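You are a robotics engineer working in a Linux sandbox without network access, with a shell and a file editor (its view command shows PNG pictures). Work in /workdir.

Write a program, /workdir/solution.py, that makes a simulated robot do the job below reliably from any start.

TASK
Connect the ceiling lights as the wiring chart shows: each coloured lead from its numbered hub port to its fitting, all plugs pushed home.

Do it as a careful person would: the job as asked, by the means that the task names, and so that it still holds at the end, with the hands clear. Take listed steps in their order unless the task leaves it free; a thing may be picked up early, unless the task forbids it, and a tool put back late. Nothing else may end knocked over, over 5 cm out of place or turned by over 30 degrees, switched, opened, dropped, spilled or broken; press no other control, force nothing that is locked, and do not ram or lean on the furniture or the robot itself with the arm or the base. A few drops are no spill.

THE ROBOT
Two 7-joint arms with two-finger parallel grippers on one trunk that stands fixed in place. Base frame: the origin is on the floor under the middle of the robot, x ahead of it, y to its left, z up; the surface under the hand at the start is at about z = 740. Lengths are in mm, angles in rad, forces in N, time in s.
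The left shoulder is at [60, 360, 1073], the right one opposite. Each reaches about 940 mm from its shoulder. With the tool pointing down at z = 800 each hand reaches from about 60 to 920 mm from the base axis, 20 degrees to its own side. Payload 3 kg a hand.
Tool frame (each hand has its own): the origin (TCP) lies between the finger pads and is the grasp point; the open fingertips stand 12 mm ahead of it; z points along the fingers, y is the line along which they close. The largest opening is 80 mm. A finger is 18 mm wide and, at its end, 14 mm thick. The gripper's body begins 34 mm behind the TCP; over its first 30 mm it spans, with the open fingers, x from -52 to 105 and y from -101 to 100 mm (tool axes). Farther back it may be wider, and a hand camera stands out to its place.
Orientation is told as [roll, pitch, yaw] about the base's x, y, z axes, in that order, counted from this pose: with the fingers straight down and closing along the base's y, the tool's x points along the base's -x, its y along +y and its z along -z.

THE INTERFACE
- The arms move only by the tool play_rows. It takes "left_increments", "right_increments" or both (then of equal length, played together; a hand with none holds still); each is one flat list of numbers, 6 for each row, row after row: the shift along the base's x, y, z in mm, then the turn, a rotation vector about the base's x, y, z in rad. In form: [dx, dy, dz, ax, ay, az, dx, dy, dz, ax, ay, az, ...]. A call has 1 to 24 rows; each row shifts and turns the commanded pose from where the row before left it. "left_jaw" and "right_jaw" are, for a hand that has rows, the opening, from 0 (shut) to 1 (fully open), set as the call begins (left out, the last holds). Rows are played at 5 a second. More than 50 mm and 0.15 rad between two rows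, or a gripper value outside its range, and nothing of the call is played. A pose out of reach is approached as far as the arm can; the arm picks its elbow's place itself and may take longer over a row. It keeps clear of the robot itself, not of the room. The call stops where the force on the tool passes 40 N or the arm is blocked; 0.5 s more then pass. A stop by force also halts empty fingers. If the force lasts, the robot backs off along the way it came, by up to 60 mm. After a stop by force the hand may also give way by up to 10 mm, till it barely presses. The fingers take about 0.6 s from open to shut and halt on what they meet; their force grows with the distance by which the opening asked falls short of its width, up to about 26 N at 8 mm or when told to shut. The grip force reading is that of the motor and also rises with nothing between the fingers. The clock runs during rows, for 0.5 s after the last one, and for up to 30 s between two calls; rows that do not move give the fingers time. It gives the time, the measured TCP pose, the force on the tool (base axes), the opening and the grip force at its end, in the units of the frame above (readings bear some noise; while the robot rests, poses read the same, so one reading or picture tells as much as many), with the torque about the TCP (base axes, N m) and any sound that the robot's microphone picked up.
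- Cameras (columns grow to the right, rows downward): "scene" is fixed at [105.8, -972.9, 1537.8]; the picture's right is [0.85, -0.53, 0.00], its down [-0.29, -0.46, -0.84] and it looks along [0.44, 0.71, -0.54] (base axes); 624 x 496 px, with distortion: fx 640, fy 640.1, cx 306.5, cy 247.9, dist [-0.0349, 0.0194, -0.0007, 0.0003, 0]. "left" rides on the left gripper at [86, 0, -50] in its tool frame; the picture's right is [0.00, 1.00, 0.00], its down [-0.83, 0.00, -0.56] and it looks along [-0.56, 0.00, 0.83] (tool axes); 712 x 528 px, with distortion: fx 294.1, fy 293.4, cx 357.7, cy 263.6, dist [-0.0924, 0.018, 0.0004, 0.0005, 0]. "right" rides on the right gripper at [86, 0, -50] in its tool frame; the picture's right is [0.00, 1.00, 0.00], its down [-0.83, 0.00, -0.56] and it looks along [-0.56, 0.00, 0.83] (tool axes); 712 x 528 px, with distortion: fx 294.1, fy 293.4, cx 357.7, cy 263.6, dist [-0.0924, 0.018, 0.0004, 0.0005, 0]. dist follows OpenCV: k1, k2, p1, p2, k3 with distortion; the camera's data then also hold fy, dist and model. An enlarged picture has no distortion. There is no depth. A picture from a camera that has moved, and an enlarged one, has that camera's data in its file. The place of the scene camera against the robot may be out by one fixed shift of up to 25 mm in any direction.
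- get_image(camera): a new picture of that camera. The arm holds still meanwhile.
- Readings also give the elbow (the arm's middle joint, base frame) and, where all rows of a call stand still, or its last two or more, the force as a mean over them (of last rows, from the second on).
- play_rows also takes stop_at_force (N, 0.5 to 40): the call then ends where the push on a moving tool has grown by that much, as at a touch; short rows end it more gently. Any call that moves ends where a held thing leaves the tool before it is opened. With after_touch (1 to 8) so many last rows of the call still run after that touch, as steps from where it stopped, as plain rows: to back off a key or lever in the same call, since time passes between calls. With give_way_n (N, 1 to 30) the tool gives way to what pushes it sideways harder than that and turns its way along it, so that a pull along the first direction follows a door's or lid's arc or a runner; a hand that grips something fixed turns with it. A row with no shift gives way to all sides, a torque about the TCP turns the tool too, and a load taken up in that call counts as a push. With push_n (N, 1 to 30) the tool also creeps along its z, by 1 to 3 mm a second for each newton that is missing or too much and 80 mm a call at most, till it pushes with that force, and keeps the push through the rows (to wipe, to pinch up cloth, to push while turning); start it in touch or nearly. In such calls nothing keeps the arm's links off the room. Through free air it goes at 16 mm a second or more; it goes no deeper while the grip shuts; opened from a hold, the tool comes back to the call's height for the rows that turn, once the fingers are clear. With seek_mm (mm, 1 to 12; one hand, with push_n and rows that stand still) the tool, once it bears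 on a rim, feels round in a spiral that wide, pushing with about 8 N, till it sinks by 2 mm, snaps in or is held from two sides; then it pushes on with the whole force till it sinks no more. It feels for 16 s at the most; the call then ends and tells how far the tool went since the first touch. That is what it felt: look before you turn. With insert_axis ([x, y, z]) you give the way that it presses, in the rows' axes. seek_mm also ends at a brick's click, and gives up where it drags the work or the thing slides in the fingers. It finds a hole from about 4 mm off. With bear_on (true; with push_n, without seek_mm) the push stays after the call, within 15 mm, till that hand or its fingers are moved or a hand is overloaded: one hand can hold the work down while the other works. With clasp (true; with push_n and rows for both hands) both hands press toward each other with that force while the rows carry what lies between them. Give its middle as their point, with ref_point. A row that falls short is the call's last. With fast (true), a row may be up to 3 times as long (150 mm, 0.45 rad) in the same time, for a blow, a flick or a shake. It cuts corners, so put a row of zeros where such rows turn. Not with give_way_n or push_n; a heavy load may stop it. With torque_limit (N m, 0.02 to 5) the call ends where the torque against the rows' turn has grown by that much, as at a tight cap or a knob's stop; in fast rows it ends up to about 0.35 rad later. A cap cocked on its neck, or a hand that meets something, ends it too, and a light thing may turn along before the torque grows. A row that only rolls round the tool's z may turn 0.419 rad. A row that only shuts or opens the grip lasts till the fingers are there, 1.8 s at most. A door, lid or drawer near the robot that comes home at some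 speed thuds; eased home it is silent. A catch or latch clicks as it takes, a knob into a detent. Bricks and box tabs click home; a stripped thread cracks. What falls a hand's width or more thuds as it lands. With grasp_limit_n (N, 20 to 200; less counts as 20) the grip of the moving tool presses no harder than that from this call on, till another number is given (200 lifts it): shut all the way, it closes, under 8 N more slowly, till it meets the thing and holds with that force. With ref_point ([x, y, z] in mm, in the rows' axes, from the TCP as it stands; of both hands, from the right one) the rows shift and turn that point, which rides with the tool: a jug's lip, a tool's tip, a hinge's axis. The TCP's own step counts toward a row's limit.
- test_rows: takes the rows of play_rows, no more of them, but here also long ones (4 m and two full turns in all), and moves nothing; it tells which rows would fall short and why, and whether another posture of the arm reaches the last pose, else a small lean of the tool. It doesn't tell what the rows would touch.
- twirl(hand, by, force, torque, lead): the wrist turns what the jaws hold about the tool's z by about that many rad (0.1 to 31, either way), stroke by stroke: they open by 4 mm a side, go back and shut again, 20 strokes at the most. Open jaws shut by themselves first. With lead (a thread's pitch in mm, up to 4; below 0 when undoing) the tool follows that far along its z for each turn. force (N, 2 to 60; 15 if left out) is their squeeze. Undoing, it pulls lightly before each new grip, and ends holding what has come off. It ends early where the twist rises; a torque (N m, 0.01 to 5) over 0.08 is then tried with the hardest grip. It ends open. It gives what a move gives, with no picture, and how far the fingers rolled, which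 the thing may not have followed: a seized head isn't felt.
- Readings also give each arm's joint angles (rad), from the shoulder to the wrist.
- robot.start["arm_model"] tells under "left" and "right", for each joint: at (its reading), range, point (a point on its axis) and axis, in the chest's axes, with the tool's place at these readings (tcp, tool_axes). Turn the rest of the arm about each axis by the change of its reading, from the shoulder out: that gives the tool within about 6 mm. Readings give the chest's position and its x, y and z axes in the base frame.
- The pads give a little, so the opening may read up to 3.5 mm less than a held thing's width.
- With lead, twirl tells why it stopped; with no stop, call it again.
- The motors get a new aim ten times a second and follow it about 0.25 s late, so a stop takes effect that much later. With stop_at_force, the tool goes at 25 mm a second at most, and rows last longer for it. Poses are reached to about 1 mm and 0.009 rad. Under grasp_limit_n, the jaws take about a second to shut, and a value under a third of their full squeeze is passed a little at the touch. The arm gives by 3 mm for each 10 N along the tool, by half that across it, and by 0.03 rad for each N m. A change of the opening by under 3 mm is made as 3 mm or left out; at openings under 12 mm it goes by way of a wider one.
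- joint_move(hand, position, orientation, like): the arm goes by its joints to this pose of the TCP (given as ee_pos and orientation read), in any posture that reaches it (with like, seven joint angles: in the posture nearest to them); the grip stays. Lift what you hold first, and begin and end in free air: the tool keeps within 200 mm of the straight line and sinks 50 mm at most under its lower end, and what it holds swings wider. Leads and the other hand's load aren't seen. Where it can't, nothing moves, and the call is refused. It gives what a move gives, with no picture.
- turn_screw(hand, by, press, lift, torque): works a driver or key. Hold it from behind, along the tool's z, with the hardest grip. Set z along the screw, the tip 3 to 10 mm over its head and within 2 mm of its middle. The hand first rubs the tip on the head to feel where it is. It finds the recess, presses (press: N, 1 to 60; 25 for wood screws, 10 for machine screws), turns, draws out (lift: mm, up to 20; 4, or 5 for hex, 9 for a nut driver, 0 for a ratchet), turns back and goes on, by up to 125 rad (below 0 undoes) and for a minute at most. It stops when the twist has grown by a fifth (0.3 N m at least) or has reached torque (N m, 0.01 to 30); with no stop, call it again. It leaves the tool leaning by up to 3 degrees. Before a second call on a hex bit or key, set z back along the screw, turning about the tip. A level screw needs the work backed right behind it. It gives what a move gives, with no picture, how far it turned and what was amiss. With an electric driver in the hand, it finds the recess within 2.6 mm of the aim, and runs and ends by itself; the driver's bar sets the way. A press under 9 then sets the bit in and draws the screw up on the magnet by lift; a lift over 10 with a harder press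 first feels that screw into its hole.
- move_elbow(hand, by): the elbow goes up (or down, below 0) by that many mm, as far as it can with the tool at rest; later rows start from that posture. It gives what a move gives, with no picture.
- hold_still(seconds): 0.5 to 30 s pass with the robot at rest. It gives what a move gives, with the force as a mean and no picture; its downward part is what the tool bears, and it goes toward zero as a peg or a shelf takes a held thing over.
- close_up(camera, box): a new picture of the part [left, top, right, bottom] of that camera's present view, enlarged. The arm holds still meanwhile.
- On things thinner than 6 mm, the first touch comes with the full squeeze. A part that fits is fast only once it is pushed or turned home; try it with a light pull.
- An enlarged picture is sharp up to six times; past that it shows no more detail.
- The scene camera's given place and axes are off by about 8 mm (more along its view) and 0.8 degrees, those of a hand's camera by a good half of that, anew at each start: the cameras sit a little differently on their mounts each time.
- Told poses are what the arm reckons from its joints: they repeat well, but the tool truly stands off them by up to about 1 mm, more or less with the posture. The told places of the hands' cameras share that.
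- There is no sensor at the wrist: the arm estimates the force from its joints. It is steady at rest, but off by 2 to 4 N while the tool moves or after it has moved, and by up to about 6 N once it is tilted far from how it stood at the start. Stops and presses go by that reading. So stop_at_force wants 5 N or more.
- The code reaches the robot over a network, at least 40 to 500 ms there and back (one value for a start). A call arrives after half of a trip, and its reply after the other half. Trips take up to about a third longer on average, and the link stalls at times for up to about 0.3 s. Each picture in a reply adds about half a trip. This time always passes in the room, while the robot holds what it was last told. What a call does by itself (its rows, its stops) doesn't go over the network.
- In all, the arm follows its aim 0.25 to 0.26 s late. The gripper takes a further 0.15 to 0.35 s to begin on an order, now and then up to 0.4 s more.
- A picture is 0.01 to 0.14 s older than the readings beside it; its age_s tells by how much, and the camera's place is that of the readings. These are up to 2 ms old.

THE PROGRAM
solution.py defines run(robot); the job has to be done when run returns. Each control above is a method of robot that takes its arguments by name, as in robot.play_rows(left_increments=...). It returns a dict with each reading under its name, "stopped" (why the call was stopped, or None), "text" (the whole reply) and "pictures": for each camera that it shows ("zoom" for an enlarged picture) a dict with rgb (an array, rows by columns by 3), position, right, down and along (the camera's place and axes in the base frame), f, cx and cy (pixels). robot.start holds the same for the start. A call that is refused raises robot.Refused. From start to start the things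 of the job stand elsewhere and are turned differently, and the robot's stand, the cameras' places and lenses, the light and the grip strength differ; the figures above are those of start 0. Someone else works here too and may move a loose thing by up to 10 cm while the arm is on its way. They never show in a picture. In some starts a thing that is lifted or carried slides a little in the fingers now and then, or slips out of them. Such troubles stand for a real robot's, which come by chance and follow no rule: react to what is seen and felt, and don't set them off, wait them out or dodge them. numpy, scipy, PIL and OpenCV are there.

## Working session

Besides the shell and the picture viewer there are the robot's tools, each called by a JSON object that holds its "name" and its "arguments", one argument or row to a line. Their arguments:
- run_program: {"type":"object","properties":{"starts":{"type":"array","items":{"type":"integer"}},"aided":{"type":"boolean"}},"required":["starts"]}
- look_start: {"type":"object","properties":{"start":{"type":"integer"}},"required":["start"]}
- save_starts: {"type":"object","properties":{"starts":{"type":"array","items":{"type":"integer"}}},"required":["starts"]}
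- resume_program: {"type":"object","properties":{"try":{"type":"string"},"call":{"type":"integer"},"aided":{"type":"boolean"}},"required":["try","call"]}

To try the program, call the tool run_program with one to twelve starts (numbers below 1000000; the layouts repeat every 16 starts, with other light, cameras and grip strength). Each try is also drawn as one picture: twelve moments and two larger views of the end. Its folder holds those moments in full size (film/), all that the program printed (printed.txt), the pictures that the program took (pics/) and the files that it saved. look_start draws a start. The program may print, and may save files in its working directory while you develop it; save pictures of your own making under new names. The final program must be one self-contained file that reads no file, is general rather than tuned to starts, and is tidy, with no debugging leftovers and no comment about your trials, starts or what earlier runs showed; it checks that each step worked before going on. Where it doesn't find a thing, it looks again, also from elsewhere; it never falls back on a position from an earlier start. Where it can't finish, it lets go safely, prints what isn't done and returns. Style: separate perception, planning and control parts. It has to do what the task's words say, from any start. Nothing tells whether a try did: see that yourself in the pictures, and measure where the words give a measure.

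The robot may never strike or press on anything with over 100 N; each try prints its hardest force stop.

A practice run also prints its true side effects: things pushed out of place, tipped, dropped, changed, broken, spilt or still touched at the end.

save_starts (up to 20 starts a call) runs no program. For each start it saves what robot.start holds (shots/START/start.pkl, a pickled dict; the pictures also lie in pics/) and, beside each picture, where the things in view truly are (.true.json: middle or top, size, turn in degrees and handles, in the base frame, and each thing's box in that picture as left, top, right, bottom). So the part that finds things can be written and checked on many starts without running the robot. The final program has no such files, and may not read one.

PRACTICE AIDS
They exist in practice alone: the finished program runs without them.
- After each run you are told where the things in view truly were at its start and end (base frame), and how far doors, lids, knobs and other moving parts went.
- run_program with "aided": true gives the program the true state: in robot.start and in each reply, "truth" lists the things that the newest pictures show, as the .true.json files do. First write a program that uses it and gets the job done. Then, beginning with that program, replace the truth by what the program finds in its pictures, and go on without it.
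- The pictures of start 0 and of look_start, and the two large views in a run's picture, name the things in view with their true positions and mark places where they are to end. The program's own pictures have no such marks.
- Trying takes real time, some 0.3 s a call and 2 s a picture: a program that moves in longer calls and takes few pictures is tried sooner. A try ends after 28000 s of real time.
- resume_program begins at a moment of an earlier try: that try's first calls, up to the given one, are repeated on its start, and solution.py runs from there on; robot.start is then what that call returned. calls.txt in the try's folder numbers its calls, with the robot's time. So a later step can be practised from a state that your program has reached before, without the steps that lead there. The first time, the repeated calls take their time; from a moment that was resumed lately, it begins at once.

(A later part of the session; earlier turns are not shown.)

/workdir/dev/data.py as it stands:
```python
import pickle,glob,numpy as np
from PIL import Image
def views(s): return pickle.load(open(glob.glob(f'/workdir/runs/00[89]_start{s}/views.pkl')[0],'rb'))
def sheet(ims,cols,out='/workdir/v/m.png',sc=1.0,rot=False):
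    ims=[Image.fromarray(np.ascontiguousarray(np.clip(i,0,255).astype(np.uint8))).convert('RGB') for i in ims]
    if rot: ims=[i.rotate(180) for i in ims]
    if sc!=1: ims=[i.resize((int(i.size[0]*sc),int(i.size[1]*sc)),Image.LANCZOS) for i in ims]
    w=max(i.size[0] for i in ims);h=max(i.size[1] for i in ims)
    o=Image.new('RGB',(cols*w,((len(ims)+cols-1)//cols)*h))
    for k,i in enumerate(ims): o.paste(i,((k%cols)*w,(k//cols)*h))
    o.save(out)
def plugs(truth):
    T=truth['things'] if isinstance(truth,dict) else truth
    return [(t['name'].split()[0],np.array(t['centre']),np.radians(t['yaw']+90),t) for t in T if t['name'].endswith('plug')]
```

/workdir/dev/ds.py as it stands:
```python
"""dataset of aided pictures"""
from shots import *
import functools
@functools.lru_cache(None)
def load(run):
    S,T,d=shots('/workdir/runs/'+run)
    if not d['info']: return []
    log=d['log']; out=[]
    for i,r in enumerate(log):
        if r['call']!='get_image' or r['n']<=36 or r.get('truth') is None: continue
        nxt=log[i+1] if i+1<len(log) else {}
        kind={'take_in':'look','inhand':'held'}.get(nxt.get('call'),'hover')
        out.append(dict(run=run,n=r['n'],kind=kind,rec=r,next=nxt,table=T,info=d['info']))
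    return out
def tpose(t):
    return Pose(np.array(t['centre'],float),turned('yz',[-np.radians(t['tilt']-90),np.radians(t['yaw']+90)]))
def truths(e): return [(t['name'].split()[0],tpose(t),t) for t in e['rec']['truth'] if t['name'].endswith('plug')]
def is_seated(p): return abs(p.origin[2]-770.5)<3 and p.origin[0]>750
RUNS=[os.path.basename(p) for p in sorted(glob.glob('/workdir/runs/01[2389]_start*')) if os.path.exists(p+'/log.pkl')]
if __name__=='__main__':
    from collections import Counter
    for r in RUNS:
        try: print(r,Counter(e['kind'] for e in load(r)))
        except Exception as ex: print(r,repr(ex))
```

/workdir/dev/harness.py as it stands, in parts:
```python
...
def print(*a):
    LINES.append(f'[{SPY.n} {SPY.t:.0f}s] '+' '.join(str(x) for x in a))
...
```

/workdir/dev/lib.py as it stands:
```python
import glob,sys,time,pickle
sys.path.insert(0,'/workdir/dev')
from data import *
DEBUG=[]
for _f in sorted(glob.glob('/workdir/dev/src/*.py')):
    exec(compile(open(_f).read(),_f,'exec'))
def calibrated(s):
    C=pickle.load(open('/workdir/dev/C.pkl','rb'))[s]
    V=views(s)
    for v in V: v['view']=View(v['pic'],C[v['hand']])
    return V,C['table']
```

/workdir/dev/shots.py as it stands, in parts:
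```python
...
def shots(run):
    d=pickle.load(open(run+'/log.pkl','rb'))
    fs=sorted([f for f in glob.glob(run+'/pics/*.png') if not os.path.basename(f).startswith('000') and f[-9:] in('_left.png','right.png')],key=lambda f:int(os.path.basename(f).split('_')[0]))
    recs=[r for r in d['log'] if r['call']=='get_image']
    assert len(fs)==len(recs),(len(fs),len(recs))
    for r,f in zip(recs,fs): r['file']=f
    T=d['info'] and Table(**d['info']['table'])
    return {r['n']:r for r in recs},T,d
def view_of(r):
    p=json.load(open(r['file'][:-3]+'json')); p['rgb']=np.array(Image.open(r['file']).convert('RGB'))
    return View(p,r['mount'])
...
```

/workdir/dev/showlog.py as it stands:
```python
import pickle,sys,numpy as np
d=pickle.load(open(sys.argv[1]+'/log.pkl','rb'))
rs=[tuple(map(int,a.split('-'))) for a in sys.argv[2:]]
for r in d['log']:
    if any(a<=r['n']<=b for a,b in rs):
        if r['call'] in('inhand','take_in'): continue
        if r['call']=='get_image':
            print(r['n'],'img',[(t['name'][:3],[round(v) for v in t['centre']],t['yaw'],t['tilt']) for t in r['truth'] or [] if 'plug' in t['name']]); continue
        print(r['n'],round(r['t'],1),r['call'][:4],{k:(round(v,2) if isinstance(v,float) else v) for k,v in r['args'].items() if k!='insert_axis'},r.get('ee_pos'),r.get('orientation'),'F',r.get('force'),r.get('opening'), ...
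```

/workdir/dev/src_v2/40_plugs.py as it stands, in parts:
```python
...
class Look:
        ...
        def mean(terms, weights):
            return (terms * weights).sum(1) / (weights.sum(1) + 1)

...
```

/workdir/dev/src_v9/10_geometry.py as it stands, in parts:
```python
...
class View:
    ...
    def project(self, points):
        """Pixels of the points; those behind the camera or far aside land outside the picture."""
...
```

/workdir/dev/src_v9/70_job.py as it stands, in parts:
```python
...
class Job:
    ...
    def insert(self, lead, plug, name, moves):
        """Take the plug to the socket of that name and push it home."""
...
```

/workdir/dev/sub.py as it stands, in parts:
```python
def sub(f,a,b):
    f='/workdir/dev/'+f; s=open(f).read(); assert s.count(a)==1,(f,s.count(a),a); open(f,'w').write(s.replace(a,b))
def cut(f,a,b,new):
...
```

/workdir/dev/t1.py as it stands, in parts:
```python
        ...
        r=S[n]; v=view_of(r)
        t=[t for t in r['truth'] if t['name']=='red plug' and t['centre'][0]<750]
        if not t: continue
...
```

```bash
cd /workdir; python dev/showlog.py runs/055_start7009 150-172 337-368 | cut -c1-260; ls runs/055_start7009/pics | sed -n '1,400p' | grep png | tr '\n' ' ' | cut -c1-1500; cat dev/mont.py dev/crops.py | head -60
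```

```text
150 409.4 play {} [727.2, -356.1, 879.9] [-0.002, 0.601, -1.579] F [2.5, -1.2, 1.5] 0.0 29.4   
151 413.1 play {'right_jaw': 1.0} [703.9, -349.8, 896.2] [-0.002, 0.094, 0.0] F [3.4, 0.7, 2.3] 80.0 0.1   
152 img [('whi', [657, 177, 749], -85.0, 90), ('whi', [654, 207, 749], -95.0, 90), ('red', [709, -330, 751], 113.0, 94), ('red', [720, -359, 749], 104.0, 90), ('blu', [719, 375, 749], 95.0, 90), ('blu', [716, 332, 749], 86.0, 90), ('bla', [652, -208, 749], -89
153 413.1 test {} None None F None None None   
154 423.5 play {'right_jaw': 1.0} [713.4, -345.6, 884.0] [0.004, 0.398, 2.562] F [-0.8, 0.3, 2.9] 80.0 0.1   
155 426.3 play {'right_jaw': 1.0} [717.1, -344.6, 833.9] [0.0, 0.503, -2.827] F [1.0, 1.7, 4.5] 80.0 0.2   
156 img [('whi', [657, 177, 749], -85.0, 90), ('whi', [654, 207, 749], -95.0, 90), ('red', [709, -330, 751], 113.0, 94), ('red', [720, -359, 749], 104.0, 90), ('blu', [719, 375, 749], 95.0, 90), ('blu', [716, 332, 749], 86.0, 90), ('bla', [652, -208, 749], -89
157 429.1 play {'right_jaw': 1.0} [716.1, -343.7, 796.6] [0.002, 0.501, -2.826] F [0.6, 3.9, 5.3] 80.0 0.0   
158 432.0 play {'stop_at_force': 9} [716.1, -343.3, 759.4] [0.005, 0.499, -2.822] F [1.7, 3.3, 4.4] 80.0 0.0   
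159 438.0 play {'right_jaw': 0.0} [715.9, -343.5, 758.9] [0.005, 0.499, -2.822] F [2.4, 3.2, 5.2] 54.9 38.3   
160 440.6 play {} [716.1, -343.7, 958.2] [-0.002, 0.499, -2.826] F [0.4, 2.5, 2.4] 54.9 38.6   
161 445.6 play {} [678.2, -195.7, 958.5] [0.005, 0.496, 1.487] F [0.9, 1.8, 0.6] 54.9 38.2   
162 449.6 play {} [649.9, -85.0, 959.6] [0.0, 0.497, 0.005] F [1.9, -1.3, 0.2] 54.9 38.2   
163 452.4 play {} [648.9, -82.9, 788.6] [0.002, 0.499, 0.0] F [1.0, -0.7, 3.2] 54.9 37.9   
164 456.0 play {'stop_at_force': 6} [649.1, -82.5, 759.0] [0.0, 0.501, 0.0] F [-0.2, 0.5, 3.2] 54.9 37.5 stopped in row 12 (right hand): the force on the tool changed by as much as was asked; the commanded pose now   
165 458.0 play {'right_jaw': 0.84} [649.1, -82.5, 758.9] [0.0, 0.501, 0.0] F [0.0, 0.5, 2.4] 66.9 0.1   
166 459.4 play {} [649.2, -82.6, 774.9] [0.0, 0.501, 0.0] F [1.7, 1.1, -0.4] 66.9 0.1   
167 461.6 play {'right_jaw': 1.0} [649.2, -82.5, 774.7] [0.0, 0.501, 0.0] F [1.6, 1.3, -0.4] 80.0 0.0   
168 463.3 play {} [649.1, -83.2, 879.9] [0.0, 0.499, -0.002] F [0.6, 0.5, 1.3] 80.0 0.1   
169 465.4 play {'right_jaw': 1.0} [629.4, -81.0, 895.4] [-0.003, 0.103, 0.003] F [2.9, 1.2, 3.4] 80.0 0.0   
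170 img [('whi', [657, 177, 749], -85.0, 90), ('whi', [654, 207, 749], -95.0, 90), ('red', [647, -97, 756], -81.0, 107), ('red', [652, -67, 749], -90.0, 90), ('blu', [719, 375, 749], 95.0, 90), ('blu', [716, 332, 749], 86.0, 90), ('bla', [652, -208, 749], -89.
171 475.3 play {'right_jaw': 1.0} [450.2, -520.1, 1050.0] [0.0, 0.003, 0.002] F [0.9, 0.3, 3.1] 80.0 0.0   
172 475.3 test {} None None F None None None   
337 915.7 play {'right_jaw': 1.0} [450.8, -521.1, 1050.8] [0.004, 0.002, 0.0] F [2.5, 2.9, 1.9] 80.0 0.0   
338 919.0 play {'left_jaw': 1.0} [638.9, 345.2, 895.5] [0.002, 0.103, 0.695] F [0.7, 0.4, 0.1] 80.0 0.1   
339 img [('whi', [761, 78, 770], -90.0, 89), ('whi', [761, 182, 770], -90.0, 90), ('red', [649, 343, 755], -82.0, 104), ('red', [657, 373, 749], -91.0, 90), ('blu', [649, -372, 750], -89.0, 88), ('blu', [655, -344, 749], -91.0, 90), ('bla', [761, -182, 771], -
340 919.0 test {} None None F None None None   
341 926.7 play {'left_jaw': 0.0} [651.2, 377.8, 844.9] [-0.002, 0.002, 0.002] F [1.0, 0.8, -0.9] 0.0 29.8   
342 928.5 play {} [650.5, 377.8, 800.0] [-0.002, -0.003, 0.002] F [0.5, 0.5, -0.5] 0.0 29.4   
343 933.0 play {'stop_at_force': 6} [651.6, 378.5, 770.4] [-0.002, -0.003, 0.002] F [1.0, -0.2, -0.3] 0.0 29.8 stopped in row 18 (left hand): the force on the tool changed by as much as was asked; the commanded pose now l  
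344 935.1 play {} [651.3, 390.2, 770.4] [-0.002, -0.005, 0.0] F [1.4, -1.9, 5.2] 0.0 29.3   
345 937.0 play {} [650.7, 392.1, 788.0] [0.007, -0.004, 0.0] F [1.1, 0.2, -0.4] 0.0 29.5   
346 938.7 play {} [650.4, 392.2, 880.1] [-0.003, -0.002, 0.0] F [0.4, 0.6, -1.0] 0.0 29.4   
347 941.1 play {'left_jaw': 1.0} [639.1, 343.7, 895.0] [-0.002, 0.098, 0.696] F [2.1, 0.4, -0.9] 79.6 0.1   
348 img [('whi', [761, 78, 770], -90.0, 89), ('whi', [761, 182, 770], -90.0, 90), ('red', [649, 344, 755], -77.0, 103), ('red', [656, 387, 749], -87.0, 90), ('blu', [649, -372, 750], -89.0, 88), ('blu', [655, -344, 749], -91.0, 90), ('bla', [761, -182, 771], -
349 941.1 test {} None None F None None None   
350 950.5 play {'left_jaw': 1.0} [628.7, 340.2, 884.6] [0.005, 0.508, -1.796] F [-0.9, 1.0, -1.0] 79.6 0.1   
351 953.1 play {'left_jaw': 1.0} [625.5, 338.9, 840.3] [0.002, 0.656, -2.669] F [-0.5, 1.1, -2.0] 79.6 0.0   
352 img [('whi', [761, 78, 770], -90.0, 89), ('whi', [761, 182, 770], -90.0, 90), ('red', [649, 344, 755], -77.0, 103), ('red', [656, 387, 749], -87.0, 90), ('blu', [649, -372, 750], -89.0, 88), ('blu', [655, -344, 749], -91.0, 90), ('bla', [761, -182, 771], -
353 955.6 play {'left_jaw': np.float64(0.58)} [624.4, 337.3, 800.7] [-0.004, 0.646, -2.67] F [0.2, 1.8, -1.6] 45.6 0.0   
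354 958.5 play {'stop_at_force': 9} [623.7, 338.3, 763.4] [0.0, 0.653, -2.677] F [0.2, 0.8, 0.2] 45.6 0.0   
355 960.6 play {'left_jaw': 0.0} [623.7, 338.3, 763.5] [0.0, 0.653, -2.677] F [0.4, 1.0, -0.6] 17.3 37.8   
356 963.0 play {'left_jaw': np.float64(0.58)} [623.7, 338.2, 763.5] [0.0, 0.653, -2.677] F [0.3, 0.9, -0.5] 46.2 0.1   
357 965.1 play {} [623.4, 339.0, 879.5] [0.0, 0.651, -2.677] F [1.4, 1.6, -1.6] 46.2 0.0   
358 969.5 play {'left_jaw': 1.0} [637.9, 377.5, 895.8] [0.0, 0.103, -0.696] F [1.2, -0.1, -0.9] 80.0 0.1   
359 img [('whi', [761, 78, 770], -90.0, 89), ('whi', [761, 182, 770], -90.0, 90), ('red', [658, 347, 754], -24.0, 90), ('red', [659, 415, 757], -60.0, 95), ('blu', [649, -372, 750], -89.0, 88), ('blu', [655, -344, 749], -91.0, 90), ('bla', [761, -182, 771], -9
360 969.5 test {} None None F None None None   
361 976.1 play {'left_jaw': 0.0} [651.8, 345.1, 844.8] [0.002, 0.0, 0.0] F [0.5, -0.3, -0.8] 0.0 26.0   
362 977.7 play {} [652.0, 344.1, 800.3] [0.002, 0.0, -0.002] F [0.3, 0.6, -1.3] 0.0 26.0   
363 981.5 play {'stop_at_force': 6} [652.5, 345.9, 780.3] [0.002, 0.0, 0.0] F [0.7, 0.0, -2.2] 0.0 25.9 stopped in row 14 (left hand): the force on the tool changed by as much as was asked; the commanded pose now l  
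364 983.4 play {} [650.9, 358.7, 780.2] [0.0, -0.001, -0.002] F [0.4, -2.3, 4.7] 0.0 26.4   
365 985.2 play {} [649.6, 359.3, 797.4] [-0.006, -0.003, 0.0] F [0.4, -0.4, -1.2] 0.0 25.8   
366 986.5 play {} [649.7, 359.5, 880.2] [0.002, -0.004, -0.002] F [0.3, 0.1, -1.1] 0.0 25.7   
367 988.9 play {'left_jaw': 1.0} [644.6, 393.5, 895.2] [-0.004, 0.101, -0.693] F [-0.3, 0.9, -0.7] 80.0 0.1   
368 img [('whi', [761, 78, 770], -90.0, 89), ('whi', [761, 182, 770], -90.0, 90), ('red', [655, 360, 754], 23.0, 90), ('red', [657, 417, 751], -65.0, 90), ('blu', [649, -372, 750], -89.0, 88), ('blu', [655, -344, 749], -91.0, 90), ('bla', [761, -182, 771], -90
000_left.png 000_right.png 000_scene.png 004_left.png 006_left.png 009_left.png 011_left.png 014_left.png 016_left.png 019_left.png 023_right.png 026_right.png 028_right.png 031_right.png 033_right.png 036_right.png 038_right.png 041_right.png 042_zoom.png 045_right.png 059_left.png 072_right.png 077_left.png 095_right.png 106_right.png 112_left.png 130_left.png 134_right.png 149_right.png 153_left.png 163_left.png 167_right.png 177_right.png 187_right.png 191_right.png 207_right.png 217_left.png 222_left.png 237_left.png 247_left.png 251_left.png 266_left.png 271_right.png 286_left.png 295_left.png 300_left.png 306_left.png 316_left.png 320_left.png 326_left.png 338_right.png 347_right.png 352_right.png 358_right.png 367_right.png 372_right.png 378_right.png 388_left.png 398_left.png 402_left.png 409_left.png 419_left.png 428_left.png 438_left.png 447_left.png 456_left.png 466_left.png 468_left.png 477_left.png 480_left.png 483_left.png 493_left.png 495_left.png 497_left.png 501_left.png 505_left.png 507_left.png 510_left.png 518_left.png 520_left.png 522_left.png 524_left.png 526_left.png 528_left.png 531_right.png 533_right.png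 536_left.png 538_left.png 540_left.png 544_right.png 546_right.png 548_right.png 557_right.png 561_right.png 567_right.png 578_right.png 581_right.png 587_right.png 597_right.png 599_right.png 601_right.png 603_right.png 606_right.png 608_right.png 610_right.png 613_left.png 615_left.png 617_left.png 619_left.png 621_left.png 623_left.png 625_left.p
from shots import *
ims=[]
for a in sys.argv[1:]:
    run,n=a.split(':'); S,T,d=shots(glob.glob(f'../runs/{run}')[0]); n=int(n)
    im=np.ascontiguousarray(view_of(S[n]).rgb[::-1,::-1]); cv2.putText(im,a,(8,40),0,1.1,(0,255,255),3); ims.append(im)
c=2 if len(ims)<=4 else 3 if len(ims)<=9 else 4 if len(ims)<=20 else 5
sheet(ims,c,sc={2:1,3:.75,4:.58,5:.47}[c])
from ds import *
from data import sheet
colour,kind=sys.argv[1:3]; rng=np.random.default_rng(int(sys.argv[3]) if len(sys.argv)>3 else 0)
items=[]
for run in RUNS:
    for e in load(run):
        if e['kind']!=kind: continue
        tcp=e['rec']['pose'][0]
        for c,p,t in truths(e):
            if c==colour and not is_seated(p) and np.linalg.norm((p.origin-tcp)[:2])<(70 if kind=='look' else 30): items.append((e,p))
print(len(items)); ims=[]
for k in sorted(rng.choice(len(items),min(48,len(items)),replace=False)):
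    e,p=items[k]; v=view_of(e['rec']); x,y=v.project(p.origin); r=60*294/np.linalg.norm(p.origin-v.origin)
    im=cv2.warpAffine(v.rgb,np.array([[100/r,0,100-x*100/r],[0,100/r,100-y*100/r]]),(200,200),flags=cv2.INTER_CUBIC)
    cv2.putText(im,f"{e['run'][2]}:{e['run'][-2:]} {e['n']}",(4,16),0,.5,(0,255,255),1); ims.append(im)
sheet(ims,8)
```

```bash
cd /workdir; cat dev/src/10_geometry.py; cat > /tmp/side.py <<'E'
import pickle,glob,sys
for f in sorted(glob.glob('/workdir/runs/*/log.pkl')):
    try: d=pickle.load(open(f,'rb'))
    except Exception as e: continue
    hits=[]
    for r in d['log']:
        if r['call']=='get_image' and r.get('truth'):
            for t in r['truth']:
                if t['name'].endswith('plug') and t['centre'][0]<750 and 752.5<=t['centre'][2]<=762 and r['pose'][0][2]>800 and abs(t.get('tilt',90)-90)<4: hits.append((r['n'],t['name'][:3]))
    if hits: print(f.split('/')[3],len(hits),hits[0],hits[-1])
E
python /tmp/side.py
```

```text
# ======================================================================
# Geometry
# ======================================================================

TOOL_DOWN = np.diag([-1.0, 1.0, -1.0])


def turned(axes, angles):
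    return Rotation.from_euler(axes, angles).as_matrix()


def wrapped(angle):
    return (angle + np.pi) % (2 * np.pi) - np.pi


def along(heading):
    return np.array([np.cos(heading), np.sin(heading), 0.0])


def grid(*axes):
    return np.stack(np.meshgrid(*axes, indexing="ij"), -1).astype(float)


def lattice(*blocks):
    """One list of points from blocks that each give their x, y and z values."""
    return np.vstack([grid(*block).reshape(-1, 3) for block in blocks]).astype(np.float32)


@dataclass(eq=False)
class Pose:
    """A frame: its origin and its axes, as columns."""
    origin: np.ndarray
    axes: np.ndarray

    def __matmul__(self, other):
        return Pose(self.place(other.origin), self.axes @ other.axes)

    def place(self, points):
        return np.asarray(points) @ self.axes.T + self.origin

    def inverse(self):
        return Pose(-self.origin @ self.axes, self.axes.T)

    def shifted(self, by):
        return Pose(self.origin + by, self.axes)

    @property
    def heading(self):
        return np.arctan2(self.axes[1, 0], self.axes[0, 0])

    @property
    def pitch(self):
        return np.arcsin(self.axes[2, 0])


@dataclass
class Poses:
    """Many frames at once."""
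    origins: np.ndarray
    axes: np.ndarray

    def __matmul__(self, other):
        return Poses(self.origins + self.axes @ other.origin, self.axes @ other.axes)

    def place(self, points):
        return points @ self.axes.transpose(0, 2, 1) + self.origins[:, None]

    def local(self, point):
        return ((point - self.origins)[:, None] @ self.axes).astype(np.float32)


def level_pose(origin, heading):
    return Pose(np.array(origin, float), turned("z", heading))


def tool_pose(origin, yaw=0.0, tilt=0.0):
    """The tool pointing down, its camera looking along yaw, its fingers tilted that way."""
    return Pose(np.array(origin, float), turned("yz", [-tilt, yaw]) @ TOOL_DOWN)


def values_at(image, pixels, outside=0):
    return cv2.remap(image, pixels.astype(np.float32), None, cv2.INTER_LINEAR, borderValue=(outside,) * 4)


class View:
    """A picture with its camera, corrected by the mount's error (turn and shift, camera axes) and its colour cast."""

    def __init__(self, picture, mount=np.zeros(6), cast=np.zeros(3)):
        self.rgb = np.ascontiguousarray(picture["rgb"])
        self.tones = np.log(self.rgb.astype(np.float32) + 8) - np.float32(cast)
        told = Rotation.from_matrix(np.array([picture["right"], picture["down"], picture["along"]]).T)
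        self.origin = np.array(picture["position"], float) + told.apply(mount[3:])
        self.axes = (told * Rotation.from_rotvec(mount[:3])).as_matrix()
        self.focal = np.array([picture["f"], picture.get("fy", picture["f"])], float)
        self.centre = np.array([picture["cx"], picture["cy"]], float)
        self.lens = np.array(picture.get("dist", np.zeros(5)), float)

    def project(self, points):
        """Pixels of the points; those behind the camera or far aside land outside the picture."""
        local = (np.asarray(points, float) - self.origin) @ self.axes
        depth = np.maximum(local[..., 2], 1e-3)
        x, y = np.clip(local[..., 0] / depth, -2.2, 2.2), np.clip(local[..., 1] / depth, -2.2, 2.2)
        k1, k2, p1, p2, k3 = self.lens
        r = x * x + y * y
        radial = 1 + r * (k1 + r * (k2 + r * k3))
        bent = [x * radial + 2 * p1 * x * y + p2 * (r + 2 * x * x),
                y * radial + p1 * (r + 2 * y * y) + 2 * p2 * x * y]
        return np.stack(bent, -1) * self.focal + self.centre

    def local_rays(self, pixels):
        matrix = np.array([[self.focal[0], 0, self.centre[0]], [0, self.focal[1], self.centre[1]], [0, 0, 1]])
        flat = cv2.undistortPointsIter(np.asarray(pixels, float).reshape(-1, 1, 2), matrix, self.lens,
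                                       None, None, (3, 30, 1e-6)).reshape(-1, 2)
        rays = np.c_[flat, np.ones(len(flat))]
        return rays / np.linalg.norm(rays, axis=1, keepdims=True)

    def sample(self, image, points, outside=np.nan):
        """The image's values at a sheet of points."""
        return values_at(image, self.project(points), outside)

    def unhidden(self):
        """Mask of the pixels that the open gripper does not cover."""
        rows, columns = np.indices(self.rgb.shape[:2])
        x, y = (columns - self.centre[0]) / self.focal[0], (rows - self.centre[1]) / self.focal[1]
        return (y < 0.24) | ((abs(x) < 0.26) & (y < 0.68))


012_start17 91 (250, 'red') (628, 'red')
017_start17 3 (3, 'red') (13, 'red')
019_start33 90 (240, 'red') (764, 'red')
021_start33 4 (2, 'red') (15, 'red')
022_start33 6 (2, 'red') (35, 'red')
023_start33 6 (2, 'red') (26, 'red')
024_start33 6 (2, 'red') (55, 'red')
025_start33 2 (2, 'red') (3, 'red')
026_start33 4 (2, 'red') (29, 'red')
055_start7009 85 (359, 'red') (671, 'red')
```

```bash
cd /workdir/dev; cat shots.py; grep -n "def sheet" -A12 data.py; cat > /tmp/crop.py <<'E'
import sys; sys.path.insert(0,'/workdir/dev')
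from shots import *
ims=[]
for a in sys.argv[1:]:
    run,n=a.split(':'); S,T,d=shots(glob.glob(f'/workdir/runs/{run}')[0]); n=int(n)
    v=view_of(S[n]); P=[t['centre'] for t in S[n]['truth'] if t['name']=='red plug']
    p=np.mean(P,0)+(-25,0,0); x,y=v.project(p); r=110*294/np.linalg.norm(p-v.origin)
    im=cv2.warpAffine(v.rgb,np.array([[-200/r,0,200+x*200/r],[0,-200/r,200+y*200/r]]),(400,400),flags=cv2.INTER_CUBIC)
    cv2.putText(im,str(n),(4,26),0,.9,(0,255,255),2); ims.append(im)
sheet(ims,4)
E
python /tmp/crop.py 055*:134 055*:152 055*:170 055*:348 055*:352 055*:359 055*:368 055*:377 055*:404 055*:413 055*:441 055*:453
```

```text
from lib import *
import json,os
np.set_printoptions(precision=2,suppress=True,linewidth=200)
def shots(run):
    d=pickle.load(open(run+'/log.pkl','rb'))
    fs=sorted([f for f in glob.glob(run+'/pics/*.png') if not os.path.basename(f).startswith('000') and f[-9:] in('_left.png','right.png')],key=lambda f:int(os.path.basename(f).split('_')[0]))
    recs=[r for r in d['log'] if r['call']=='get_image']
    assert len(fs)==len(recs),(len(fs),len(recs))
    for r,f in zip(recs,fs): r['file']=f
    T=d['info'] and Table(**d['info']['table'])
    return {r['n']:r for r in recs},T,d
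def view_of(r):
    p=json.load(open(r['file'][:-3]+'json')); p['rgb']=np.array(Image.open(r['file']).convert('RGB'))
    return View(p,r['mount'])
def draw(im,v,p,c,k=1):
    for box in (BODY,NOSE):
        P=(v.project(p.place(grid(*box.T).reshape(-1,3)))+0.5)*k-0.5
        for i in range(8):
            for b in (1,2,4):
                if i<i^b and (i&1 or b==1): cv2.line(im,tuple((P[i]*16).astype(int)),tuple((P[i^b]*16).astype(int)),c,1,cv2.LINE_AA,4)
if __name__=='__main__':
    S,T,d=shots(sys.argv[1]); ns=[]
    for a in sys.argv[2:]:
        lo,hi=(a.split('-')*2)[:2]; ns+=[n for n in S if int(lo)<=n<=int(hi)]
    ims=[]
    for n in ns:
        im=np.ascontiguousarray(view_of(S[n]).rgb[::-1,::-1]); cv2.putText(im,str(n),(8,40),0,1.3,(0,255,255),3); ims.append(im)
    c=2 if len(ims)<=4 else 3 if len(ims)<=9 else 4 if len(ims)<=20 else 5
    sheet(ims,c,sc={2:1,3:.75,4:.58,5:.47}[c])
4:def sheet(ims,cols,out='/workdir/v/m.png',sc=1.0,rot=False):
5-    ims=[Image.fromarray(np.ascontiguousarray(np.clip(i,0,255).astype(np.uint8))).convert('RGB') for i in ims]
6-    if rot: ims=[i.rotate(180) for i in ims]
7-    if sc!=1: ims=[i.resize((int(i.size[0]*sc),int(i.size[1]*sc)),Image.LANCZOS) for i in ims]
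8-    w=max(i.size[0] for i in ims);h=max(i.size[1] for i in ims)
9-    o=Image.new('RGB',(cols*w,((len(ims)+cols-1)//cols)*h))
10-    for k,i in enumerate(ims): o.paste(i,((k%cols)*w,(k//cols)*h))
11-    o.save(out)
12-def plugs(truth):
13-    T=truth['things'] if isinstance(truth,dict) else truth
14-    return [(t['name'].split()[0],np.array(t['centre']),np.radians(t['yaw']+90),t) for t in T if t['name'].endswith('plug')]
```

View /workdir/v/m.png

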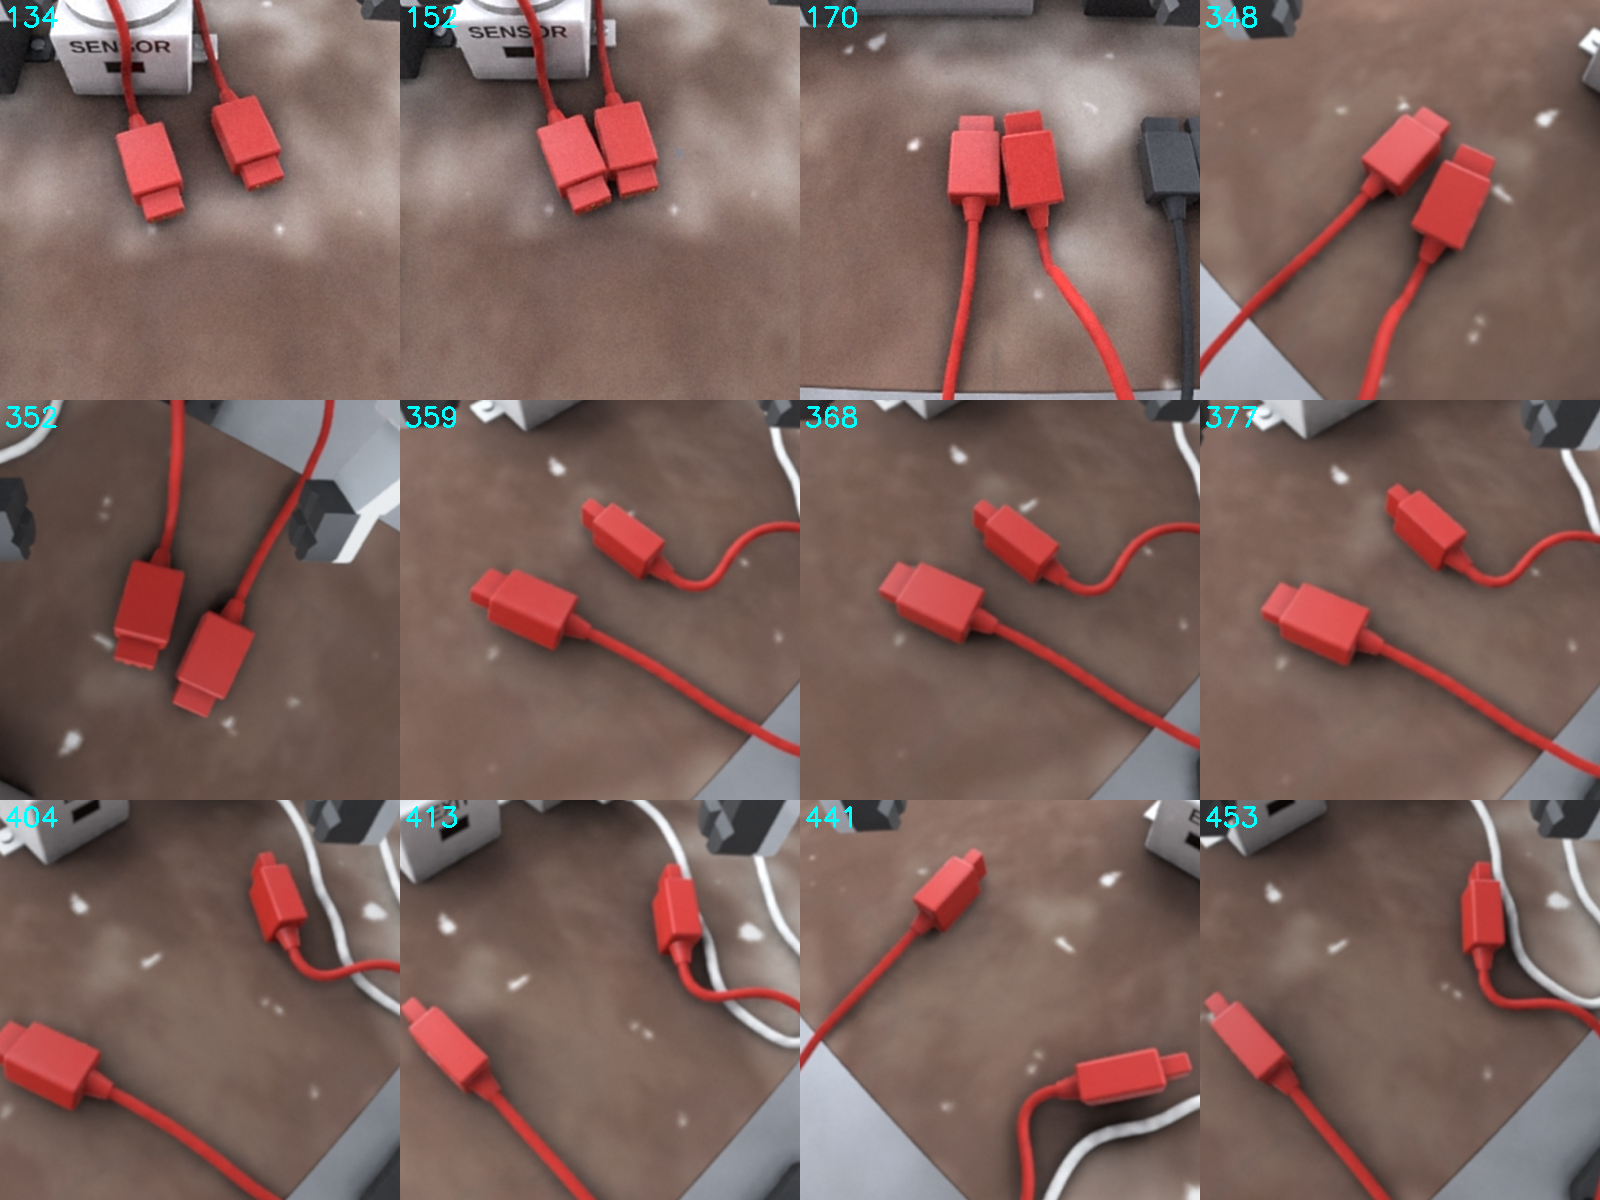

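```bash
cd /workdir; for d in runs/*; do s=${d##*start}; s=${s%%_*}; if [ $((s % 16)) = 1 ] && [ -f $d/lines.txt ]; then n=${d#runs/}; if [ ${n:0:3} -ge 27 ] 2>/dev/null; then echo "== $d $(tail -1 $d/lines.txt)"; grep -A3 -E "insert red" $d/lines.txt | grep -E "insert red|Plugging|inhand" | cut -c1-130 | head -5; fi; fi; done; grep -l -E '!! .*, (9[7-9]|1[01][0-9])\)' runs/0[345]*/lines.txt
```

```text
== runs/027_start33 [29 502s] -0.3765965197534342 [([761, 26, 770], -90.0, 90, 779.0), ([761, 297, 770], -89.0, 90, 779.0)]
[2 436s] insert red port 2 [629.63, 46.08, 762.91, -4.13, -0.35]
[12 461s]    inhand fit ([0.1, 0.9, -0.6], 3) 1.7 true ([0.7, 0.4, -0.9], 1)
== runs/029_start49 [413 917s] ALL HOME
[203 481s] insert red the exit sign [641.73, 99.36, 759.49, -3.13, -0.45]
[213 506s]    inhand fit ([-0.2, 1.0, 0.2], 1) 1.72 true ([0.7, 0.0, -1.1], 0)
[222 525s] insert red port 2 [634.94, 45.69, 763.5, -4.13, -0.35]
[233 551s]    inhand fit ([0.5, 0.9, 0.1], 1) 1.76 true ([0.4, 0.1, -0.5], 1)
== runs/029_start65 [452 967s] ALL HOME
[267 604s] insert red the exit sign [642.06, 98.28, 759.16, -3.15, -0.45]
[277 627s]    inhand fit ([0.2, 0.5, 0.8], -4) 1.77 true ([0.8, 0.8, 0.6], -5)
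[286 650s] insert red port 2 [633.93, 42.38, 763.17, 2.12, -0.35]
[296 672s]    inhand fit ([-0.3, 1.1, -1.0], 2) 1.75 true ([-0.9, 0.5, -0.9], 1)
== runs/036_start97 [416 916s] 
[206 481s] insert red the exit sign [642.6, 99.4, 758.7, -3.2, -0.4] [103. 198.]
[216 507s]    inhand fit ([0.2, 0.2, -1.0], 2) 1.79 true None
[227 527s] insert red port 2 [632.9, 48.2, 762.8, -4.1, -0.3] [114. -23.]
[238 553s]    inhand fit ([0.3, 1.1, -1.5], 3) 1.74 true None
== runs/040_start1 [529 1191s] ALL HOME
[335 769s] insert red port 2 [634.5, 314.4, 762.3, -3.0, -0.2] [ 111. -288.]
[345 791s]    inhand fit ([2.2, -0.8, 2.2], -5) 1.72 true ([1.9, 0.5, 1.2], -6)
[355 811s] insert red the exit sign [632.5, 313.1, 759.2, -2.0, -0.4] [113. -17.]
[364 828s]    inhand fit ([0.0, -0.4, 0.2], 0) 1.71 true ([0.1, 0.3, -0.6], 0)
== runs/041_start209 [460 1132s] ALL HOME
[343 875s] insert red port 2 [635.3, 313.8, 761.9, -3.0, -0.2] [ 110. -288.]
[353 900s]    inhand fit ([-0.7, 0.0, 2.0], -7) 1.67 true ([-0.2, 0.4, 2.2], -9)
[363 923s] insert red the exit sign [630.5, 316.8, 758.7, -2.0, -0.4] [115. -20.]
[372 944s]    inhand fit ([0.8, 0.0, 0.0], 0) 1.75 true ([-0.1, 2.3, -1.0], 0)
== runs/043_start305 [446 1001s] ALL HOME
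[341 793s] insert red port 2 [632.0, 310.7, 762.2, -3.0, -0.2] [ 114. -286.]
[351 816s]    inhand fit ([-1.7, 0.0, 1.2], -3) 1.7 true ([-1.4, -0.4, 1.6], -6)
[361 835s] insert red the exit sign [630.5, 310.5, 759.0, -2.0, -0.4] [116. -14.]
[370 853s]    inhand fit ([0.6, 0.0, 0.0], 0) 1.68 true ([0.1, 0.2, 0.3], 0)
== runs/043_start417 [451 1169s] ALL HOME
[335 902s] insert red port 2 [632.7, 312.9, 762.2, -3.0, -0.2] [ 114. -287.]
[347 930s]    inhand fit ([-0.9, 0.0, 1.3], -4) 1.74 true ([-0.3, -0.7, 2.3], -5)
[356 952s] insert red the exit sign [632.0, 311.4, 759.0, -2.0, -0.4] [113. -14.]
[365 974s]    inhand fit ([0.1, 0.0, 0.0], 0) 1.71 true ([0.2, -0.9, 0.2], 0)
== runs/052_start625 [458 1093s] ALL HOME
[343 846s] insert red port 2 [633.9, 315.0, 761.9, -3.0, -0.2] [ 112. -289.]
[353 871s]    inhand fit ([-1.1, 0.0, 0.9], -4) 1.72 true ([-1.6, 0.7, 1.8], -5)
[363 895s] insert red the exit sign [629.5, 313.1, 758.7, -2.0, -0.4] [117. -17.]
[372 915s]    inhand fit ([-0.4, 0.0, 0.0], 0) 1.7 true ([-1.7, -0.2, -0.6], 1)
== runs/055_start7009 [675 1673s] BAD ['red port 2', 'red the exit sign']
[348 941s] insert red port 2 [625.6, 337.4, 763.3, -2.7, -0.7] [ 113. -312.]
[356 963s] Plugging in the red lead: the fingers closed to 17 mm
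[424 1114s] insert red port 2 [644.8, 220.6, 763.2, -1.4, -0.5] [ 101. -195.]
[427 1121s] Plugging in the red lead: the plug is no longer where it was
[443 1160s] insert red port 2 [616.0, 254.8, 758.9, -4.0, -0.4] [ 130. -229.]
runs/040_start1/lines.txt
runs/041_start209/lines.txt
runs/043_start305/lines.txt
runs/043_start417/lines.txt
runs/052_start625/lines.txt
runs/055_start7009/lines.txt
```

```bash
cd /workdir; python - <<'E'
L=[l.split() for l in open('runs/054_start7009/calls.txt')]
t0=0; line=''
for n,t,_,c in L:
    d=float(t)-t0; t0=float(t)
    if c=='get_image': line+=f' [img{n}]'; 
    elif c=='test_rows': print(line); line=f'T{n}:'
    else: line+=f' {d:.1f}' if c=='play_rows' else ' '+c
print(line)
E
```

```text
 2.4 2.5 [img3] 3.1 [img5] 2.7 [img7] 2.6 [img9] 2.5 [img11] 2.6 [img13] 3.0 [img15] 5.3 2.5 [img18] 3.2 [img20] 2.9 [img22] 2.6 [img24] 2.7 [img26] 2.6 [img28] 3.2 [img30] 9.3 [img32] close_up 22.1 [img35] 10.2
T37: 4.1 1.6 4.6 2.5 1.7 2.1 1.6 [img45] 8.1
T47: 4.7 2.3 4.8 3.2 1.8 2.3 1.4 [img55] 7.3
T57: 4.4 [img59] 2.3 3.0 6.0 2.2 4.6 2.2 3.8 1.9 1.4 2.2 1.9 4.8 3.3 [img73]
T74: 2.1 1.7 4.6 2.2 1.8 1.8 1.3 [img82] 8.8
T84: 5.1 4.6 [img87] 2.3 3.0 5.9 2.6 5.0 5.0 1.4 2.7 3.6 2.2 1.4 2.0 1.9 2.4 [img102] 6.5
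T104: 4.1 [img106] 2.3 3.0 6.0 2.3 2.4 2.2 3.4 2.0 1.4 2.2 1.8 3.2 3.0 [img120]
T121: 2.3 1.5 4.6 2.3 1.8 1.6 2.0 [img129]
T130: 5.1 2.3 [img133] 2.1 3.0 6.0 2.6 4.9 3.5 2.7 3.6 1.9 1.3 2.0 1.6 3.7 2.8 [img148] 8.2 [img150]
T151: 1.6 [img153] 2.3 3.0 5.9 2.4 4.6 2.4 3.8 2.2 1.5 2.0 1.8 1.6 [img166]
T167: 2.2 1.6 4.7 1.7 1.8 1.8 2.1 [img175]
T176: 1.9 1.6 4.8 1.6 1.9 1.7 1.9 [img184]
T185: 1.9 1.7 4.9 2.6 1.7 1.6 2.0 [img193]
T194: 5.1 3.0 [img197] 2.2 2.9 6.1 2.5 5.0 4.2 2.8 3.6 2.3 1.4 2.1 1.6 2.1 [img211] 8.9
T213: 4.9 2.4 [img216] 2.3 3.0 6.0 2.1 4.6 2.1 3.5 2.3 1.5 2.1 1.6 5.1 2.2 [img230]
T231: 1.9 1.5 4.9 2.1 1.8 1.7 1.7 [img239]
T240: 4.9 2.4 [img243] 2.1 3.1 1.5 1.9 2.4 [img249] 2.8 2.5 3.8 2.0 2.0 1.3 5.0 2.2 [img258]
T259: 4.9 1.3 [img262] 2.6 1.3 3.0 1.6 1.6 3.2 [img269] 2.7 2.5 3.8 2.3 1.9 1.4 5.1 2.1 3.3 [img279]
T280: 2.0 1.5 4.6 2.2 1.8 1.5 1.6 [img288]
T289: 5.0 2.4 [img292] 2.1 3.0 1.5 1.8 2.6 [img298] 2.9 2.6 3.0 3.1 2.0 1.2 1.4 5.0 2.2 [img308]
T309: 4.9 1.6 [img312] 2.0 3.0 1.6 1.5 3.0 [img318] 2.8 2.1 3.6 2.2 2.0 1.3 5.2 2.3 2.5 [img328]
T329: 2.0 1.6 4.4 2.3 1.7 1.7 1.7 [img337]
T338: 5.0 1.9 [img341] 2.1 2.9 1.5 2.4 4.8 [img347] 2.6 2.2 8.4 2.1 1.9 1.3 4.9 2.2 [img356]
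T357: 4.6 [img359] 2.0 2.9 1.6 1.5 4.3 [img365] 2.7 2.7 2.9 2.9 2.0 1.1 1.4 5.0 2.3 2.9 [img376]
T377: 3.8 1.6 4.6 2.1 1.8 1.6 3.9 [img385]
T386: 2.0 1.5 4.6 1.9 1.8 1.5 1.4 [img394]
T395: 5.1 2.3 [img398] 2.6 3.1 1.8 2.3 5.0 [img404] 2.8 2.9 2.9 2.8 1.9 1.3 1.4 5.0 2.3 [img414]
T415: 4.8 [img417] 2.1 3.1 2.1 1.6 3.9 [img423] 2.9 2.3 4.1 2.0 2.1 1.2 5.0 2.2 [img432] 2.2 [img434] 2.3 [img436] 1.9 [img438] 2.0 [img440] 4.5 3.5 [img443] 2.2 [img445] 2.2 [img447] 1.7 3.1 1.3 1.3
```

```bash
cd /workdir; cat > solution.py <<'E'
def run(robot):
    s = robot.start
    print(s["stopped"], [(s[h + "_ee_pos"], s[h + "_force"], s[h + "_opening"]) for h in ("left", "right")])
E
```

```text
(no output)
```

{"name": "resume_program", "arguments": {
  "try": "054_start7009",
  "call": 350
}}

```text
start 7009: the program ran to its end; ended at 935 s after 0 calls; force stops 1, the hardest at 40 N; side effects: pl red lead a is still touched; picture: runs/056_start7009/film.png
truly, at the start (base frame, mm): white lead middle [677.0, -289.0, 744.0]; white plug middle [694.0, -136.0, 749.0], turned 31.0 degrees; white plug middle [645.0, -166.0, 749.0], turned 32.0 degrees; red lead middle [843.0, -299.0, 785.0]; red plug middle [716.0, -315.0, 749.0], turned 109.0 degrees; red plug middle [735.0, -369.0, 749.0], turned 109.0 degrees; blue lead middle [842.0, 385.0, 744.0]; blue plug middle [716.0, 363.0, 749.0], turned 89.0 degrees; blue plug middle [715.0, 305.0, 749.0], turned 89.0 degrees; black lead middle [705.0, 142.0, 744.0]; black plug middle [678.0, -10.0, 749.0], turned -179.0 degrees; black plug middle [736.0, -9.0, 749.0], turned -179.0 degrees
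truly, at the end (base frame, mm): white lead middle [626.0, 174.0, 754.0]; white plug middle [761.0, 78.0, 770.0], turned -90.0 degrees; white plug middle [761.0, 182.0, 770.0], turned -90.0 degrees; red lead middle [606.0, 118.0, 782.0]; red plug middle [761.0, 26.0, 770.0], turned -91.0 degrees; red plug middle [636.0, 323.0, 749.0], turned -24.0 degrees; blue lead middle [525.0, -411.0, 743.0]; blue plug middle [645.0, -372.0, 750.0], turned -89.0 degrees; blue plug middle [656.0, -344.0, 749.0], turned -91.0 degrees; black lead middle [612.0, -127.0, 755.0]; black plug middle [761.0, -182.0, 770.0], turned -90.0 degrees; black plug middle [761.0, -78.0, 770.0], turned -90.0 degrees; wiring chart middle [1008.0, -119.0, 873.0], turned -78.0 degrees
stopped in row 10 (left hand): it sank and bears again, or is held from two sides; the commanded pose is now the measured one [([747.9, 26.5, 779.9], [-1.8, -0.2, -0.3], 27.2), ([451.1, -521.0, 1051.2], [-0.3, 2.1, 3.0], 80.0)]
```

{"name": "resume_program", "arguments": {
  "try": "054_start7009",
  "call": 345
}}

```text
start 7009: the program ran to its end; ended at 916 s after 0 calls; force stops 1, the hardest at 40 N; side effects: pl red lead a is still touched; picture: runs/057_start7009/film.png
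truly, at the start (base frame, mm): white lead middle [677.0, -289.0, 744.0]; white plug middle [694.0, -136.0, 749.0], turned 31.0 degrees; white plug middle [645.0, -166.0, 749.0], turned 32.0 degrees; red lead middle [843.0, -299.0, 785.0]; red plug middle [716.0, -315.0, 749.0], turned 109.0 degrees; red plug middle [735.0, -369.0, 749.0], turned 109.0 degrees; blue lead middle [842.0, 385.0, 744.0]; blue plug middle [716.0, 363.0, 749.0], turned 89.0 degrees; blue plug middle [715.0, 305.0, 749.0], turned 89.0 degrees; black lead middle [705.0, 142.0, 744.0]; black plug middle [678.0, -10.0, 749.0], turned -179.0 degrees; black plug middle [736.0, -9.0, 749.0], turned -179.0 degrees
truly, at the end (base frame, mm): white lead middle [626.0, 175.0, 756.0]; white plug middle [761.0, 78.0, 770.0], turned -90.0 degrees; white plug middle [761.0, 182.0, 771.0], turned -90.0 degrees; red lead middle [513.0, 335.0, 804.0]; red plug middle [643.0, 313.0, 856.0], turned -82.0 degrees; red plug middle [658.0, 375.0, 749.0], turned -88.0 degrees; blue lead middle [525.0, -411.0, 743.0]; blue plug middle [645.0, -372.0, 750.0], turned -89.0 degrees; blue plug middle [656.0, -344.0, 749.0], turned -91.0 degrees; black lead middle [612.0, -127.0, 755.0]; black plug middle [761.0, -182.0, 770.0], turned -90.0 degrees; black plug middle [761.0, -78.0, 770.0], turned -90.0 degrees
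None [([627.3, 311.7, 861.5], [0.3, 0.6, -1.6], 27.2), ([451.2, -520.9, 1050.8], [-0.2, 2.4, 3.0], 80.0)]
```

{"name": "resume_program", "arguments": {
  "try": "054_start7009",
  "call": 188
}}

```text
start 7009: the program ran to its end; ended at 522 s after 0 calls; force stops 0; side effects: pl red lead a is still touched; picture: runs/058_start7009/film.png
truly, at the start (base frame, mm): white lead middle [677.0, -289.0, 744.0]; white plug middle [694.0, -136.0, 749.0], turned 31.0 degrees; white plug middle [645.0, -166.0, 749.0], turned 32.0 degrees; red lead middle [843.0, -299.0, 785.0]; red plug middle [716.0, -315.0, 749.0], turned 109.0 degrees; red plug middle [735.0, -369.0, 749.0], turned 109.0 degrees; blue lead middle [842.0, 385.0, 744.0]; blue plug middle [716.0, 363.0, 749.0], turned 89.0 degrees; blue plug middle [715.0, 305.0, 749.0], turned 89.0 degrees; black lead middle [705.0, 142.0, 744.0]; black plug middle [678.0, -10.0, 749.0], turned -179.0 degrees; black plug middle [736.0, -9.0, 749.0], turned -179.0 degrees
truly, at the end (base frame, mm): white lead middle [538.0, 261.0, 742.0]; white plug middle [658.0, 177.0, 749.0], turned -85.0 degrees; white plug middle [655.0, 208.0, 749.0], turned -95.0 degrees; red lead middle [841.0, -302.0, 778.0]; red plug middle [712.0, -316.0, 749.0], turned 110.0 degrees; red plug middle [728.0, -381.0, 749.0], turned 109.0 degrees; blue lead middle [525.0, -411.0, 743.0]; blue plug middle [645.0, -372.0, 750.0], turned -89.0 degrees; blue plug middle [656.0, -344.0, 749.0], turned -91.0 degrees; black lead middle [502.0, -193.0, 735.0]; black plug middle [653.0, -206.0, 749.0], turned -89.0 degrees; black plug middle [651.0, -178.0, 749.0], turned -91.0 degrees; wiring chart middle [1008.0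, -119.0, 873.0], turned -78.0 degrees
stopped in row 19 (right hand): the force on the tool changed by as much as was asked; the commanded pose now lies on the row's line, as far along as the tool got [([450.1, 520.6, 1049.7], [-0.2, 1.4, -0.8], 80.0), ([725.2, -308.0, 772.4], [2.4, 1.9, 3.5], 0.0)]
```

```bash
cd /workdir; cp solution.py dev/probe.py; cat solution.py | head -5; cp dev/solution_final_v9.py solution.py; md5sum solution.py; diff -r dev/src dev/src_v9 && echo same; ls runs | tail -5; ls runs/054_start7009/pics | grep png | sed -n 30,50p | tr '\n' ' '
```

```text
def run(robot):
    s = robot.start
    print(s["stopped"], [(s[h + "_ee_pos"], s[h + "_force"], s[h + "_opening"]) for h in ("left", "right")])
31f91f581a3683b737e521ac0a3eec20  solution.py
same
054_start7015
055_start7009
056_start7009
057_start7009
058_start7009
160_left.png 165_left.png 182_right.png 184_right.png 187_right.png 202_right.png 212_right.png 222_right.png 232_right.png 236_right.png 251_right.png 257_left.png 272_left.png 282_left.png 286_left.png 292_left.png 302_left.png 306_left.png 314_left.png 324_right.png 334_right.png 
```

```bash
cd /workdir; cat > solution.py <<'E'
def run(robot):
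    print(robot.start["text"][:900])
E
```

```text
(no output)
```

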